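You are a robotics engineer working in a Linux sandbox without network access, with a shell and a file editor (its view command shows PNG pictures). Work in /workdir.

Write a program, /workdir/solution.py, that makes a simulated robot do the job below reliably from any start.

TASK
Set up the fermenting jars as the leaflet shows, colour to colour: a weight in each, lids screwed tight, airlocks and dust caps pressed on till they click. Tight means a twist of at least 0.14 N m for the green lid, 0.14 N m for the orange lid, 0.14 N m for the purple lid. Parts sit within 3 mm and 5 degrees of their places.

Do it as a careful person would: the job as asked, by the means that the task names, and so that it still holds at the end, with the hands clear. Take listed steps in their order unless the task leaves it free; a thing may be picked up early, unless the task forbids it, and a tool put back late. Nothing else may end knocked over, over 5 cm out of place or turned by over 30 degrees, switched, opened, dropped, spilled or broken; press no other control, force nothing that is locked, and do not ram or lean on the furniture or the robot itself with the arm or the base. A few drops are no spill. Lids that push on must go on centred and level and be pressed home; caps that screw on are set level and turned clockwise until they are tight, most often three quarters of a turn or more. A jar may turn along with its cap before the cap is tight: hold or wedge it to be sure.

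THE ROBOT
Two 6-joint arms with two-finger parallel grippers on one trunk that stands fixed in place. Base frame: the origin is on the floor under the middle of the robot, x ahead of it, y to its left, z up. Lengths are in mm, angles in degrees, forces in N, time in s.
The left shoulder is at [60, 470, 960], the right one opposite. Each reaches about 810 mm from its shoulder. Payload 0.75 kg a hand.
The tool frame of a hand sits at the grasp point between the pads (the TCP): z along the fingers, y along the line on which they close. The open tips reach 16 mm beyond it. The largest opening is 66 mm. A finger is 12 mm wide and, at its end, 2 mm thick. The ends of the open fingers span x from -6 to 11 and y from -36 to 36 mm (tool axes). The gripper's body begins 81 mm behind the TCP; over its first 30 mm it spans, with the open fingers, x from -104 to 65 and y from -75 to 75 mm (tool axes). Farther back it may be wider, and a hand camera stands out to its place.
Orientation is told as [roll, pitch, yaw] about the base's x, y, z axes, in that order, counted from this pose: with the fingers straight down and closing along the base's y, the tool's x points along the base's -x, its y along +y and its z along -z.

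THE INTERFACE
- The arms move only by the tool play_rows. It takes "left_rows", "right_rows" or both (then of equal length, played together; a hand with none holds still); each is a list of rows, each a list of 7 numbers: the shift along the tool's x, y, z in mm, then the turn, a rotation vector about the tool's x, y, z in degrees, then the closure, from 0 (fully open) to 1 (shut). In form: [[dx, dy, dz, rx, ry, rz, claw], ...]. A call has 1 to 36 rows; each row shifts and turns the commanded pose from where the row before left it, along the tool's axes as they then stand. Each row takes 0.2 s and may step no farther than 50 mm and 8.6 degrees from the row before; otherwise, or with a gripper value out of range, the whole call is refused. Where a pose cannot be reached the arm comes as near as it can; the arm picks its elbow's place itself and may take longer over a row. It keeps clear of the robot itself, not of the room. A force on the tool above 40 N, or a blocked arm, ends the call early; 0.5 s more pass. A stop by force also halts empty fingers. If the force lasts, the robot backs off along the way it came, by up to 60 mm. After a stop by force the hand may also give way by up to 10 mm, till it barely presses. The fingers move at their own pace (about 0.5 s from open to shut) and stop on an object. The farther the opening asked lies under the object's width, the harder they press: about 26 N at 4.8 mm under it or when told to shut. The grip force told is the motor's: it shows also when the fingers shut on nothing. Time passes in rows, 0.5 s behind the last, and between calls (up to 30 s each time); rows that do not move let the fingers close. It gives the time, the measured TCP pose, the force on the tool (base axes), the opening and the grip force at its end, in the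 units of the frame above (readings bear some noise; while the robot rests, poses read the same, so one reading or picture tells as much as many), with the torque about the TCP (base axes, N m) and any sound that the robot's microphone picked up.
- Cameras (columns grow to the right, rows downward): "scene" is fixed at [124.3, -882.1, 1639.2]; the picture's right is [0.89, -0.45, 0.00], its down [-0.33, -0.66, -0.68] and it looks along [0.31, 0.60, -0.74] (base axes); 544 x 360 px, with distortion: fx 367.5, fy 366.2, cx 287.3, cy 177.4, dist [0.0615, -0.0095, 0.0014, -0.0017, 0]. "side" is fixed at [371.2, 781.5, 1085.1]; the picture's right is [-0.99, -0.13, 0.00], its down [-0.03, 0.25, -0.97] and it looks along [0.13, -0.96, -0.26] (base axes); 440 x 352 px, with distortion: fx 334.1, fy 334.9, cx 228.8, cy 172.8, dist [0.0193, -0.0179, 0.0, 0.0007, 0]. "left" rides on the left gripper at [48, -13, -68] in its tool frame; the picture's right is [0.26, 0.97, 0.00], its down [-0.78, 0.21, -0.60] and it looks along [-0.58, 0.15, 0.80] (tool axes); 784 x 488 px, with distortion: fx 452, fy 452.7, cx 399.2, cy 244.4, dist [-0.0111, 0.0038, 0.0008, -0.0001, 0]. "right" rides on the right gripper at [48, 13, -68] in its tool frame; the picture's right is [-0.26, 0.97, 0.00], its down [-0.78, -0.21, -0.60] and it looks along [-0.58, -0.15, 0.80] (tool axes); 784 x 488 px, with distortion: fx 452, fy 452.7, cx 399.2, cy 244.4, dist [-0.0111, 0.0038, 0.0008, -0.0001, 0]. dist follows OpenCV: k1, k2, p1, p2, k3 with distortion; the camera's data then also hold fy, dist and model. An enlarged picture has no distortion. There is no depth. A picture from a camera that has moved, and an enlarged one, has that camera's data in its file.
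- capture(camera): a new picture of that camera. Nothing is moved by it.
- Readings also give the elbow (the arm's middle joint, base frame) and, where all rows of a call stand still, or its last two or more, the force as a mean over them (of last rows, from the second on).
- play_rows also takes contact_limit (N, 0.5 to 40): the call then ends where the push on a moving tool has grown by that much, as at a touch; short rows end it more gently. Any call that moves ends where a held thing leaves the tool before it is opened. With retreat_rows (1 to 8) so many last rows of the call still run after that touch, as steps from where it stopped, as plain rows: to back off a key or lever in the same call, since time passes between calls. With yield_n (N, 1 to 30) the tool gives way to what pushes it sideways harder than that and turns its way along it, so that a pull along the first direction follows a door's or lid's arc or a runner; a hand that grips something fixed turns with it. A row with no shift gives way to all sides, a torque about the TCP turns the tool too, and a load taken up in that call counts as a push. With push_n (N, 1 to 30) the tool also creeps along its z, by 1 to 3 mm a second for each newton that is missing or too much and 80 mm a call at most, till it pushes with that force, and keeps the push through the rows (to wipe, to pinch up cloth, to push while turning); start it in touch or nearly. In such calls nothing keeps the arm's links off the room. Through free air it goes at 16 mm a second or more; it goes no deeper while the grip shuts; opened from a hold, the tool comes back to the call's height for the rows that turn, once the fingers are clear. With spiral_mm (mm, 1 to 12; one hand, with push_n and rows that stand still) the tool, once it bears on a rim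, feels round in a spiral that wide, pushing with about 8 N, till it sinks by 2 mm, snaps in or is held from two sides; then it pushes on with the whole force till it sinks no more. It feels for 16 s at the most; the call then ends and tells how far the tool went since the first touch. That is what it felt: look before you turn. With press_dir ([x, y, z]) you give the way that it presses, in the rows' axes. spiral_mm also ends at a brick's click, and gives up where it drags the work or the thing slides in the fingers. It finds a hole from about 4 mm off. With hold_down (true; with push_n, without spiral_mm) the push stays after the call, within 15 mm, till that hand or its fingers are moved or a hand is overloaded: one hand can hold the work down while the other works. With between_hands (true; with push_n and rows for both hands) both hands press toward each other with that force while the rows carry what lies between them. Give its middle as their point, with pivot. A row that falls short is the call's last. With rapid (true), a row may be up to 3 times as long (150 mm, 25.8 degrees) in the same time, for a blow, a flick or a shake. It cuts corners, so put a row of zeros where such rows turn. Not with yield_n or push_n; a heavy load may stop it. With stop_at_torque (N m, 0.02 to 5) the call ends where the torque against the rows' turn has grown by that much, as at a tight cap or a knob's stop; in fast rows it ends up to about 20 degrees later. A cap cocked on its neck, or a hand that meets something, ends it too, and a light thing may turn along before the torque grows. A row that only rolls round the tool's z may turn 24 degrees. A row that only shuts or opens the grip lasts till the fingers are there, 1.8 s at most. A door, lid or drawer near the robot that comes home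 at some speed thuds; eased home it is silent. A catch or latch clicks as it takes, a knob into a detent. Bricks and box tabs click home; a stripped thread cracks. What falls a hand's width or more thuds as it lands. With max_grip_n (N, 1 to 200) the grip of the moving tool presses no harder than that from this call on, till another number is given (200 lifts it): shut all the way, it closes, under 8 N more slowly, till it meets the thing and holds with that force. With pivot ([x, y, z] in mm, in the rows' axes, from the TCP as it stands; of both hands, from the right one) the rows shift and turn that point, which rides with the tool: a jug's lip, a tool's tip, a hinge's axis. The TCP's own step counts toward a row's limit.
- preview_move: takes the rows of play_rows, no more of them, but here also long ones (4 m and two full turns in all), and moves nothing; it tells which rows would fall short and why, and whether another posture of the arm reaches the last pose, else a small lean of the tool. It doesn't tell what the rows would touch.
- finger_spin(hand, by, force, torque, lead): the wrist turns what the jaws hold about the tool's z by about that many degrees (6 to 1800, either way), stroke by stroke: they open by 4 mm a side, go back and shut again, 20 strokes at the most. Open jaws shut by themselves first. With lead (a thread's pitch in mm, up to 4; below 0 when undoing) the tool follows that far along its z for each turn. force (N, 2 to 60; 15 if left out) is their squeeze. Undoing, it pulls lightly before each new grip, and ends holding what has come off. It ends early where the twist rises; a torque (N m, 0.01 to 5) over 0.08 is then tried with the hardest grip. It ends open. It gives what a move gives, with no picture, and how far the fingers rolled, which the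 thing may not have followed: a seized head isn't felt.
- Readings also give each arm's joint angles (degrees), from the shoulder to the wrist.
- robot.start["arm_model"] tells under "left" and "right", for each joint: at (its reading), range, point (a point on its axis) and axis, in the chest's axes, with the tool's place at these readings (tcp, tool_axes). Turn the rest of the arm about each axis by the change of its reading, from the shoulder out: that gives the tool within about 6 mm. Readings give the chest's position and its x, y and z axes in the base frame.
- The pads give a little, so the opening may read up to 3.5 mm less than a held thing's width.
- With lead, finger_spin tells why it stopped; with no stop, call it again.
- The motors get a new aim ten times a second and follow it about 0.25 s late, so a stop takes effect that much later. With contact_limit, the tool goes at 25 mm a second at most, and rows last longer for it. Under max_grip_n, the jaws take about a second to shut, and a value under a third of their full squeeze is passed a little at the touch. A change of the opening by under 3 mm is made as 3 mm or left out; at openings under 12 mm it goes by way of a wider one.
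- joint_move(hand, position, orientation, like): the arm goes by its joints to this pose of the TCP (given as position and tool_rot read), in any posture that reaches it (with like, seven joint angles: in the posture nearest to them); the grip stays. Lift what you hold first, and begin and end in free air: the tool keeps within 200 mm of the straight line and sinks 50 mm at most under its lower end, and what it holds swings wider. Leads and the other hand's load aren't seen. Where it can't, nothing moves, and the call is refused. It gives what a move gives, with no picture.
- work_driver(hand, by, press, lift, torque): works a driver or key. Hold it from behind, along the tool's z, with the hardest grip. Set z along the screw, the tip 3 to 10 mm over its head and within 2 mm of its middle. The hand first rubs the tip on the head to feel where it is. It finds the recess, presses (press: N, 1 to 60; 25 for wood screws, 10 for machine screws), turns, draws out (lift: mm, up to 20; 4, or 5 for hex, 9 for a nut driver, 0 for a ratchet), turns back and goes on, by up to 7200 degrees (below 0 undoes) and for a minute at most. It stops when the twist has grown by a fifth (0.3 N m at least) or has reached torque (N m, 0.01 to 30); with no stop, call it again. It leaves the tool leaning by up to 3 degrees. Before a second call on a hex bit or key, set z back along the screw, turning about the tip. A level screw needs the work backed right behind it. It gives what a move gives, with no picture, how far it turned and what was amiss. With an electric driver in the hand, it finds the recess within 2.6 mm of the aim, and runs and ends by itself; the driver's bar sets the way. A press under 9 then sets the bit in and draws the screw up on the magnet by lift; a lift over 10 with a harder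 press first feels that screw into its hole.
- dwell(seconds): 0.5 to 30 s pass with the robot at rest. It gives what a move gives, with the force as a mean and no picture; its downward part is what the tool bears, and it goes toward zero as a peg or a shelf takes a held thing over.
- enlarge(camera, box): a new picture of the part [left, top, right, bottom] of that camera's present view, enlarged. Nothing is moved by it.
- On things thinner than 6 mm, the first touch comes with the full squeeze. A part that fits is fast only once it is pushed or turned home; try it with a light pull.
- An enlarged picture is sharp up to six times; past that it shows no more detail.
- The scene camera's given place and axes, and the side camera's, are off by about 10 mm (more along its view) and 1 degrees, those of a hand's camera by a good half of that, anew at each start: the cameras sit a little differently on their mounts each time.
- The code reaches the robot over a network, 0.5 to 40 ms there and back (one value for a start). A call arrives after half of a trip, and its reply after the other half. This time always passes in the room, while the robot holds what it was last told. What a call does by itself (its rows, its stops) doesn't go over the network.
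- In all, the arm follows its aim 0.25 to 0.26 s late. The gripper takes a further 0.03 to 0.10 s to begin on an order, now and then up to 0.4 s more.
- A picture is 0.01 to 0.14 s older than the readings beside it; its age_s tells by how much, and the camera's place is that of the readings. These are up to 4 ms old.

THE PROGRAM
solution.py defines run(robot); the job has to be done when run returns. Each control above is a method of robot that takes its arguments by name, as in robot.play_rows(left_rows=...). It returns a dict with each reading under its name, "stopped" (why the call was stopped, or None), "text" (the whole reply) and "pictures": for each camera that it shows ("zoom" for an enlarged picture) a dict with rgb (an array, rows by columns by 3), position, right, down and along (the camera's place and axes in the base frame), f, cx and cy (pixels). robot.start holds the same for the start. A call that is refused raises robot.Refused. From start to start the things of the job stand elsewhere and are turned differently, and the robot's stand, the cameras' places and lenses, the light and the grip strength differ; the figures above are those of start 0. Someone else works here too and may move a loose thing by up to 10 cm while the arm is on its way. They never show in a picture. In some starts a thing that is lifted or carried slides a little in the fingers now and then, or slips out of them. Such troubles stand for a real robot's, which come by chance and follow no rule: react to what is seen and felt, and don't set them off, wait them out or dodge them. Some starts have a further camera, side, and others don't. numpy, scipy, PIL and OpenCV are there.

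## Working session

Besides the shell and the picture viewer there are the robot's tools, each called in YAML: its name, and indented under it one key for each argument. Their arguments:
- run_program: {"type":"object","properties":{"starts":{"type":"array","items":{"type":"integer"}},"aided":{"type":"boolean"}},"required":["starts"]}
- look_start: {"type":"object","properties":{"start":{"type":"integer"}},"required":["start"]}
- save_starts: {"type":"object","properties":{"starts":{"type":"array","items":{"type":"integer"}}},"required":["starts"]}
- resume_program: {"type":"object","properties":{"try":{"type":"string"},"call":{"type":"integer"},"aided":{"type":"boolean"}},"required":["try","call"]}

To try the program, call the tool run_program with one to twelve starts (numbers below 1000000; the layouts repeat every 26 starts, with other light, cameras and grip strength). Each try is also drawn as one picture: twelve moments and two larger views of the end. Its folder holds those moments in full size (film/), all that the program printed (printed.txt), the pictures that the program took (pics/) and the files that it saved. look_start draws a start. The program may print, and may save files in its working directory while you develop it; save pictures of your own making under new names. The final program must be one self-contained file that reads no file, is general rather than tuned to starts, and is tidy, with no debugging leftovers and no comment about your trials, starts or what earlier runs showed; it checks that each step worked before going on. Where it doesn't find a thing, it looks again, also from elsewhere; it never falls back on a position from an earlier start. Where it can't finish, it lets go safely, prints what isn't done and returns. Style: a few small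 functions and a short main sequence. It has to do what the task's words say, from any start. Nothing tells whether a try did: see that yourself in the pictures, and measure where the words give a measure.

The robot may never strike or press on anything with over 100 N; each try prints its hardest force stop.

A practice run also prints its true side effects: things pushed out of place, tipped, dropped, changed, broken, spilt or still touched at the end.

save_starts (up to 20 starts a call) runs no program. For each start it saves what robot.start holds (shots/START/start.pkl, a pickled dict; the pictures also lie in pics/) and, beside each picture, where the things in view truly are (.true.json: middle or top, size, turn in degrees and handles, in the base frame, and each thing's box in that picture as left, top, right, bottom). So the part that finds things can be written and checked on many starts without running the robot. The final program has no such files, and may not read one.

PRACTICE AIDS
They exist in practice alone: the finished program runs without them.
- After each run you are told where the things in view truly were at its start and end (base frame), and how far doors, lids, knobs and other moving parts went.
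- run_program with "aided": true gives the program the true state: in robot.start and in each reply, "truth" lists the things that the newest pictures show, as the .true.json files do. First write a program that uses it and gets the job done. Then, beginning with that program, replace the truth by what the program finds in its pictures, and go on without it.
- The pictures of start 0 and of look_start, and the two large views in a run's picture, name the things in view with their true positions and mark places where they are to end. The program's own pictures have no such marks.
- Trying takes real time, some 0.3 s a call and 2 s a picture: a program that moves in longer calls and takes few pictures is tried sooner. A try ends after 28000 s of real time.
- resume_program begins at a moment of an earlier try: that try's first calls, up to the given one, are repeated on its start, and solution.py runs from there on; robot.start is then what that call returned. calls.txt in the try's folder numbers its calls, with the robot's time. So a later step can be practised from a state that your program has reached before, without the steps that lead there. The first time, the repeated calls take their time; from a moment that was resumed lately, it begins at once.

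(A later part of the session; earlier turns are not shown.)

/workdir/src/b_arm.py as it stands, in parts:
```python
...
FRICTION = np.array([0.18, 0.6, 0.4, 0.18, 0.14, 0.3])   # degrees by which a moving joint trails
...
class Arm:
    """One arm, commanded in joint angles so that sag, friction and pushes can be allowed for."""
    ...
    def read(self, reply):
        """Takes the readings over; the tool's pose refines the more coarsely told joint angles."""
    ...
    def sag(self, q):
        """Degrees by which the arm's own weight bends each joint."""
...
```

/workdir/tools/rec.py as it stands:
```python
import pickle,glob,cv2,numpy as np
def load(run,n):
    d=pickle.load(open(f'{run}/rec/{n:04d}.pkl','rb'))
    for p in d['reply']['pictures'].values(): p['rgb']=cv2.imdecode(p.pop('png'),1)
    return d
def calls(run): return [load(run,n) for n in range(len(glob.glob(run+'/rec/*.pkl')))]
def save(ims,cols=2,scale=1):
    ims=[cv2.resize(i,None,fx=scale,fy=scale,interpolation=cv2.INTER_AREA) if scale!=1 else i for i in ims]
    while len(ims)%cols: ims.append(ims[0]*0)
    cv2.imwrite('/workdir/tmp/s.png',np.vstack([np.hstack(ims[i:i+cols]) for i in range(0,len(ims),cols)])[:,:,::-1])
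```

View /workdir/tmp/s.png

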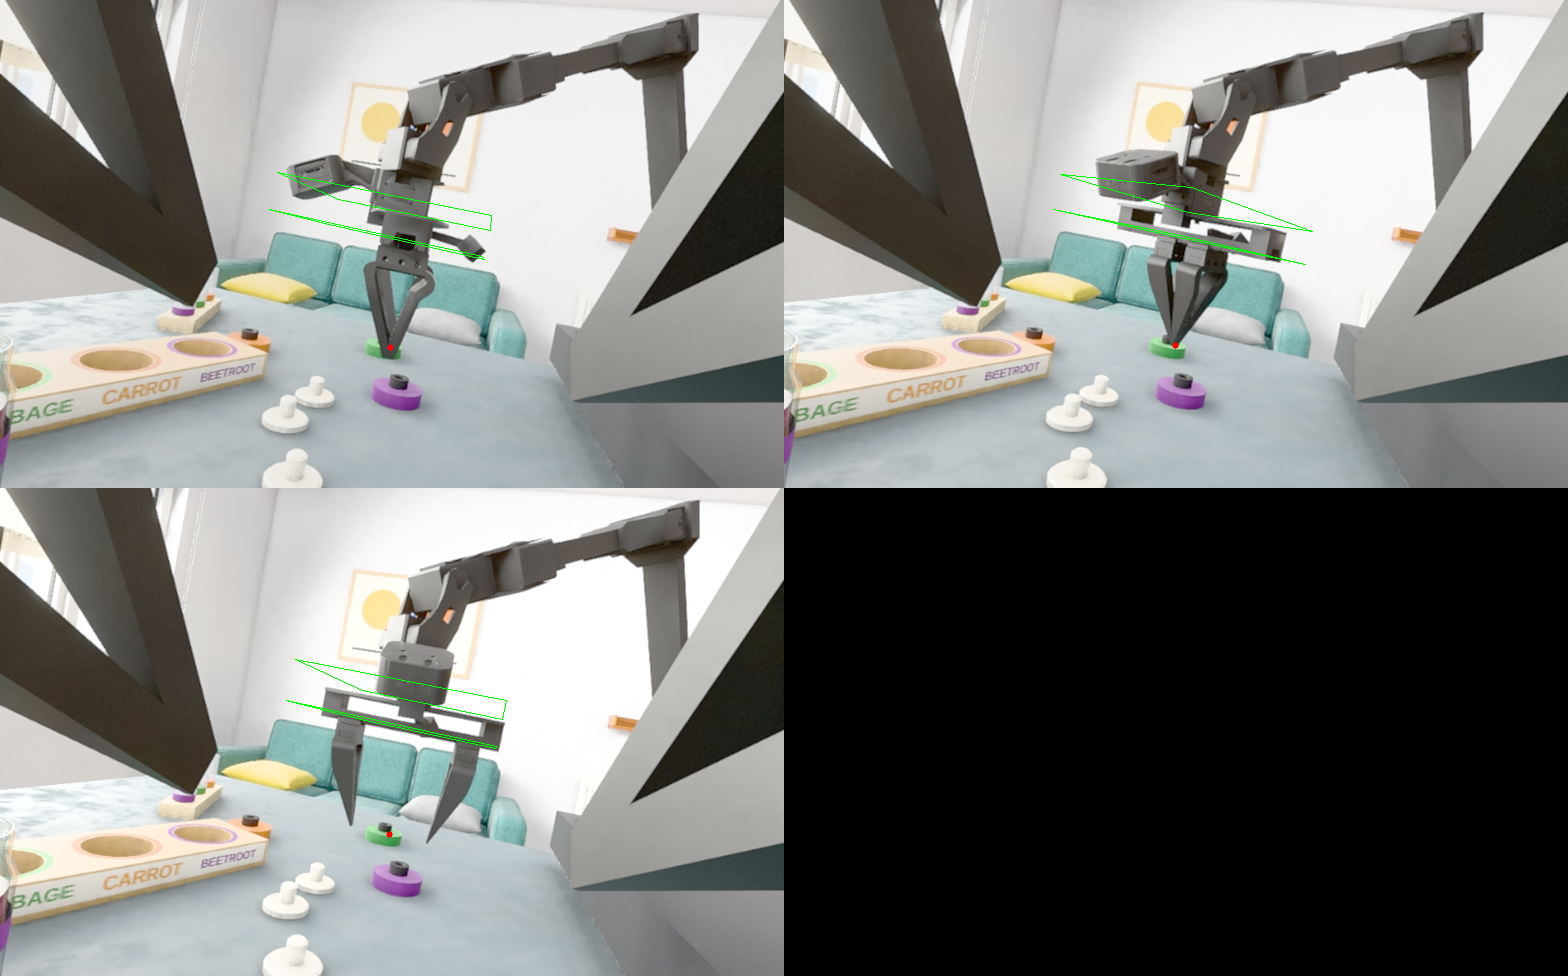

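```bash
cd /workdir && python3 - <<'E'
import pickle,glob,types
exec(open('src/a_geometry.py').read()+open('src/b_arm.py').read())
np.set_printoptions(precision=2,suppress=True,linewidth=200)
r=types.SimpleNamespace(start=pickle.load(open('shots/0/start.pkl','rb')))
ALL=[]
for run in sorted(glob.glob('runs/017_*')):
    M=pickle.load(open(run+'/moves.pkl','rb'))
    for h in('left','right'):
        A=Arm(r,h); V=[m for m in M if m['side']==h]
        y=np.array([m['cmd']-m['q'] for m in V]); sg=np.array([A.sag(m['q']) for m in V]); d=np.array([np.tanh((m['path'][-1]-m['q0'])/.2) for m in V]); ALL.append((y,sg,d))
        res=y-sg-d*FRICTION
        print(run[-8:],h[0],'band',((y-sg)*d).sum(0)/(d*d).sum(0),'mean',res.mean(0),'sd',res.std(0))
y,sg,d=[np.vstack(a) for a in zip(*ALL)]
for j in range(6):
    X=np.c_[sg[:,j],d[:,j],np.ones(len(y))]; c=np.linalg.lstsq(X,y[:,j],rcond=1e-3)[0]; X2=X[:,:2]; c2=np.linalg.lstsq(X2,y[:,j],rcond=1e-3)[0]; print(j,c,(y[:,j]-X@c).std(),c2,(y[:,j]-X2@c2).std(),sg[:,j].mean())
E
```

```text
7_start0 l band [0.26 0.63 0.5  0.14 0.15 0.33] mean [ 0.01  0.1   0.05 -0.04 -0.01  0.03] sd [0.11 0.15 0.18 0.12 0.24 0.17]
7_start0 r band [ 0.33  0.61  0.31  0.09 -0.02  0.43] mean [-0.05  0.1   0.13  0.05 -0.08 -0.02] sd [0.19 0.13 0.18 0.15 0.26 0.23]
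_start10 l band [0.32 0.67 0.44 0.09 0.11 0.27] mean [ 0.11  0.15  0.06 -0.08  0.04  0.03] sd [0.15 0.19 0.18 0.09 0.11 0.2 ]
_start10 r band [0.38 0.64 0.45 0.1  0.12 0.41] mean [-0.11 -0.01  0.11  0.16 -0.04 -0.28] sd [0.21 0.18 0.19 0.17 0.18 0.28]
_start16 l band [0.3  0.62 0.36 0.09 0.1  0.33] mean [-0.03  0.04  0.02 -0.01  0.06 -0.09] sd [0.13 0.19 0.1  0.17 0.11 0.15]
_start16 r band [0.29 0.66 0.47 0.08 0.11 0.32] mean [ 0.03  0.01  0.21  0.02 -0.19  0.07] sd [0.12 0.19 0.18 0.11 0.18 0.15]
7_start2 l band [0.31 0.65 0.44 0.1  0.06 0.23] mean [ 0.08  0.11  0.1  -0.05 -0.01  0.2 ] sd [0.12 0.2  0.22 0.1  0.19 0.2 ]
7_start2 r band [0.25 0.64 0.5  0.09 0.   0.37] mean [-0.    0.09  0.06 -0.06 -0.06  0.02] sd [0.09 0.16 0.15 0.15 0.2  0.11]
_start21 l band [0.34 0.68 0.44 0.07 0.11 0.4 ] mean [-0.    0.08  0.16 -0.03 -0.09 -0.05] sd [0.2  0.14 0.14 0.21 0.18 0.22]
_start21 r band [0.37 0.52 0.4  0.06 0.04 0.39] mean [-0.03  0.19 -0.11 -0.    0.1   0.05] sd [0.2  0.15 0.2  0.17 0.16 0.18]
_start29 l band [0.23 0.77 0.48 0.14 0.14 0.38] mean [ 0.01  0.06  0.04  0.03 -0.01  0.06] sd [0.08 0.22 0.19 0.1  0.19 0.16]
_start29 r band [0.25 0.66 0.46 0.14 0.13 0.38] mean [ 0.03  0.01  0.15 -0.08 -0.12  0.05] sd [0.13 0.14 0.16 0.12 0.14 0.19]
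_start38 l band [0.28 0.78 0.56 0.17 0.08 0.37] mean [-0.01  0.07  0.15 -0.02 -0.03 -0.04] sd [0.13 0.19 0.17 0.16 0.18 0.12]
_start38 r band [0.38 0.62 0.5  0.07 0.01 0.38] mean [-0.05  0.07  0.07  0.03  0.08  0.04] sd [0.22 0.15 0.14 0.18 0.14 0.17]
_start45 l band [0.3  0.66 0.36 0.15 0.08 0.22] mean [ 0.02  0.14 -0.    0.03  0.    0.07] sd [0.14 0.17 0.13 0.14 0.16 0.12]
_start45 r band [0.27 0.54 0.35 0.13 0.03 0.29] mean [0.01 0.09 0.03 0.02 0.04 0.13] sd [0.11 0.13 0.13 0.08 0.23 0.12]
0 [ 0.    0.31 -0.01] 0.10121940787360188 [0.  0.3] 0.10122237405487089 0.0
1 [1.09 0.66 0.18] 0.16795587818787763 [0.93 0.65] 0.17307063452176769 -1.0661523116082832
2 [1.3  0.43 0.26] 0.18209307066066593 [0.88 0.43] 0.1827350072268426 -0.6074049447053509
3 [1.5  0.09 0.  ] 0.1338218270189876 [1.51 0.09] 0.1338226718260915 0.0043975131078913855
4 [ 1.76  0.06 -0.02] 0.18460582026765254 [1.94 0.06] 0.18482020812151762 -0.028617597764967122
5 [-0.    0.34  0.02] 0.20023507928639697 [-0.    0.35] 0.20023556834930853 -6.110676438187497e-05
```

```bash
cd /workdir && rm -f tmp/s.png; python3 - <<'E'
import sys; sys.path.insert(0,'tools')
from rec import *
pick={}
for run in('010','011','014'):
    for f in glob.glob(f'runs/{run}_*/log.pkl'):
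        L=pickle.load(open(f,'rb')); print(run,[(i,e['tag'][:12],int(e['T'][2,3]),int(e['gap'])) for i,e in enumerate(L)]); pick[run]=L
L=pick['014']
save([L[i]['pic']['rgb'][::-1,::-1] for i in(1,4,5,9,13,14)],2,.9)
E
```

```text
010 [(0, 'beet', 910, 66), (1, 'beet', 871, 66), (2, 'beet', 852, 66), (3, 'beet', 852, 66), (4, 'beet', 852, 52), (5, 'beet', 896, 52), (6, 'beet holder', 889, 52), (7, 'beet holder', 860, 52), (8, 'beet holder', 912, 66), (9, 'carrot', 911, 66), (10, 'carrot', 872, 66), (11, 'carrot', 839, 66), (12, 'carrot', 839, 59), (13, 'carrot', 877, 59), (14, 'carrot holde', 873, 59), (15, 'carrot holde', 845, 59), (16, 'carrot holde', 900, 66), (17, 'cabb', 910, 66), (18, 'cabb', 872, 66), (19, 'cabb', 852, 66), (20, 'cabb', 852, 53), (21, 'cabb', 897, 51), (22, 'cabb holder', 888, 51), (23, 'cabb holder', 858, 51), (24, 'cabb holder', 917, 65)]
011 [(0, 'weight', 769, 13), (1, 'beet', 903, 13), (2, 'weight', 857, 13), (3, 'weight', 904, 21), (4, 'purple lid', 895, 57), (5, 'purple lid', 880, 57), (6, 'purple lid b', 866, 57), (7, 'purple lid b', 863, 57)]
014 [(0, 'purple air', 880, 49), (1, 'purple air', 840, 49), (2, 'purple air', 808, 49), (3, 'purple air', 807, 29), (4, 'purple air', 840, 29), (5, 'purple air p', 956, 29), (6, 'purple air p', 936, 29), (7, 'purple air', 905, 65), (8, 'purple air', 919, 28), (9, 'purple air', 970, 49), (10, 'purple dust', 802, 65), (11, 'purple dust', 761, 37), (12, 'purple dust', 961, 37), (13, 'purple dust ', 970, 37), (14, 'purple dust ', 956, 37), (15, 'purple', 978, 60)]
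```

View /workdir/tmp/s.png

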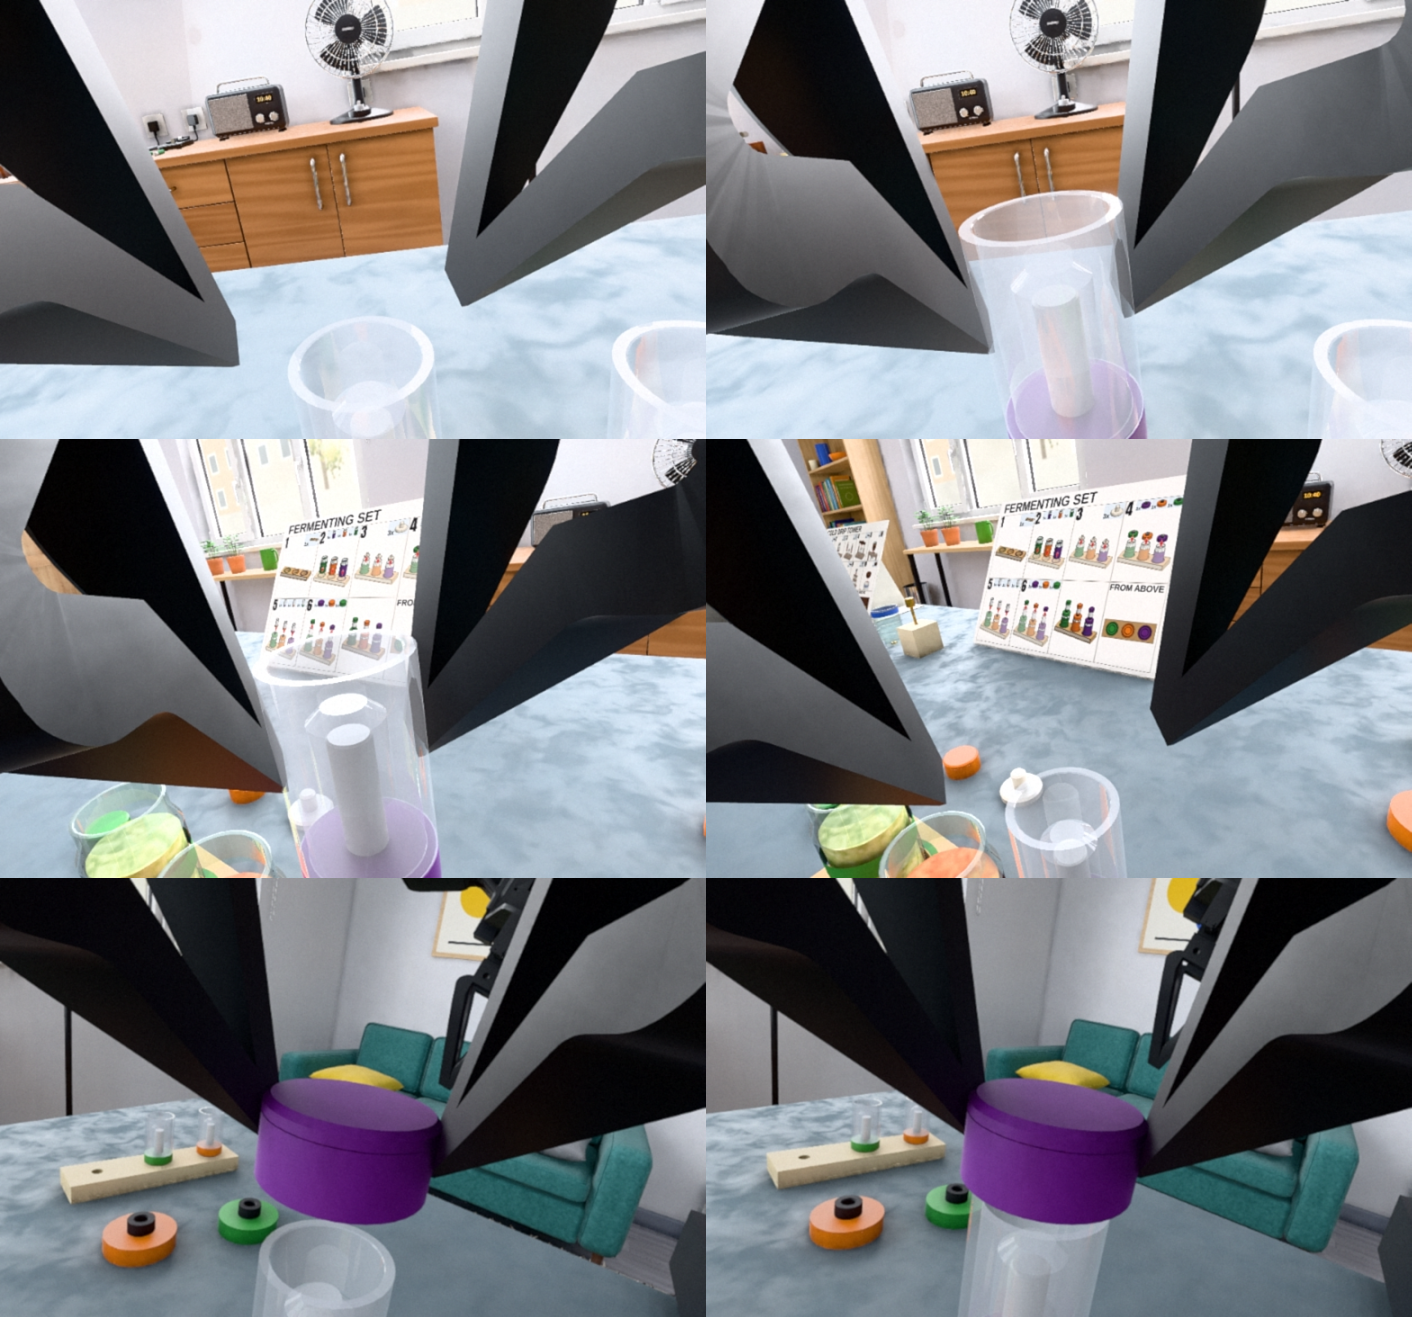

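```bash
cd /workdir && rm -f tmp/s.png; python3 - <<'E'
import sys; sys.path.insert(0,'tools')
from rec import *
A=pickle.load(open(glob.glob('runs/010_*/log.pkl')[0],'rb')); B=pickle.load(open(glob.glob('runs/011_*/log.pkl')[0],'rb'))
save([e['pic']['rgb'][::-1,::-1] for e in(A[6],A[14],A[22],B[1],B[3],B[4])],2,.8)
E
```

```text
(no output)
```

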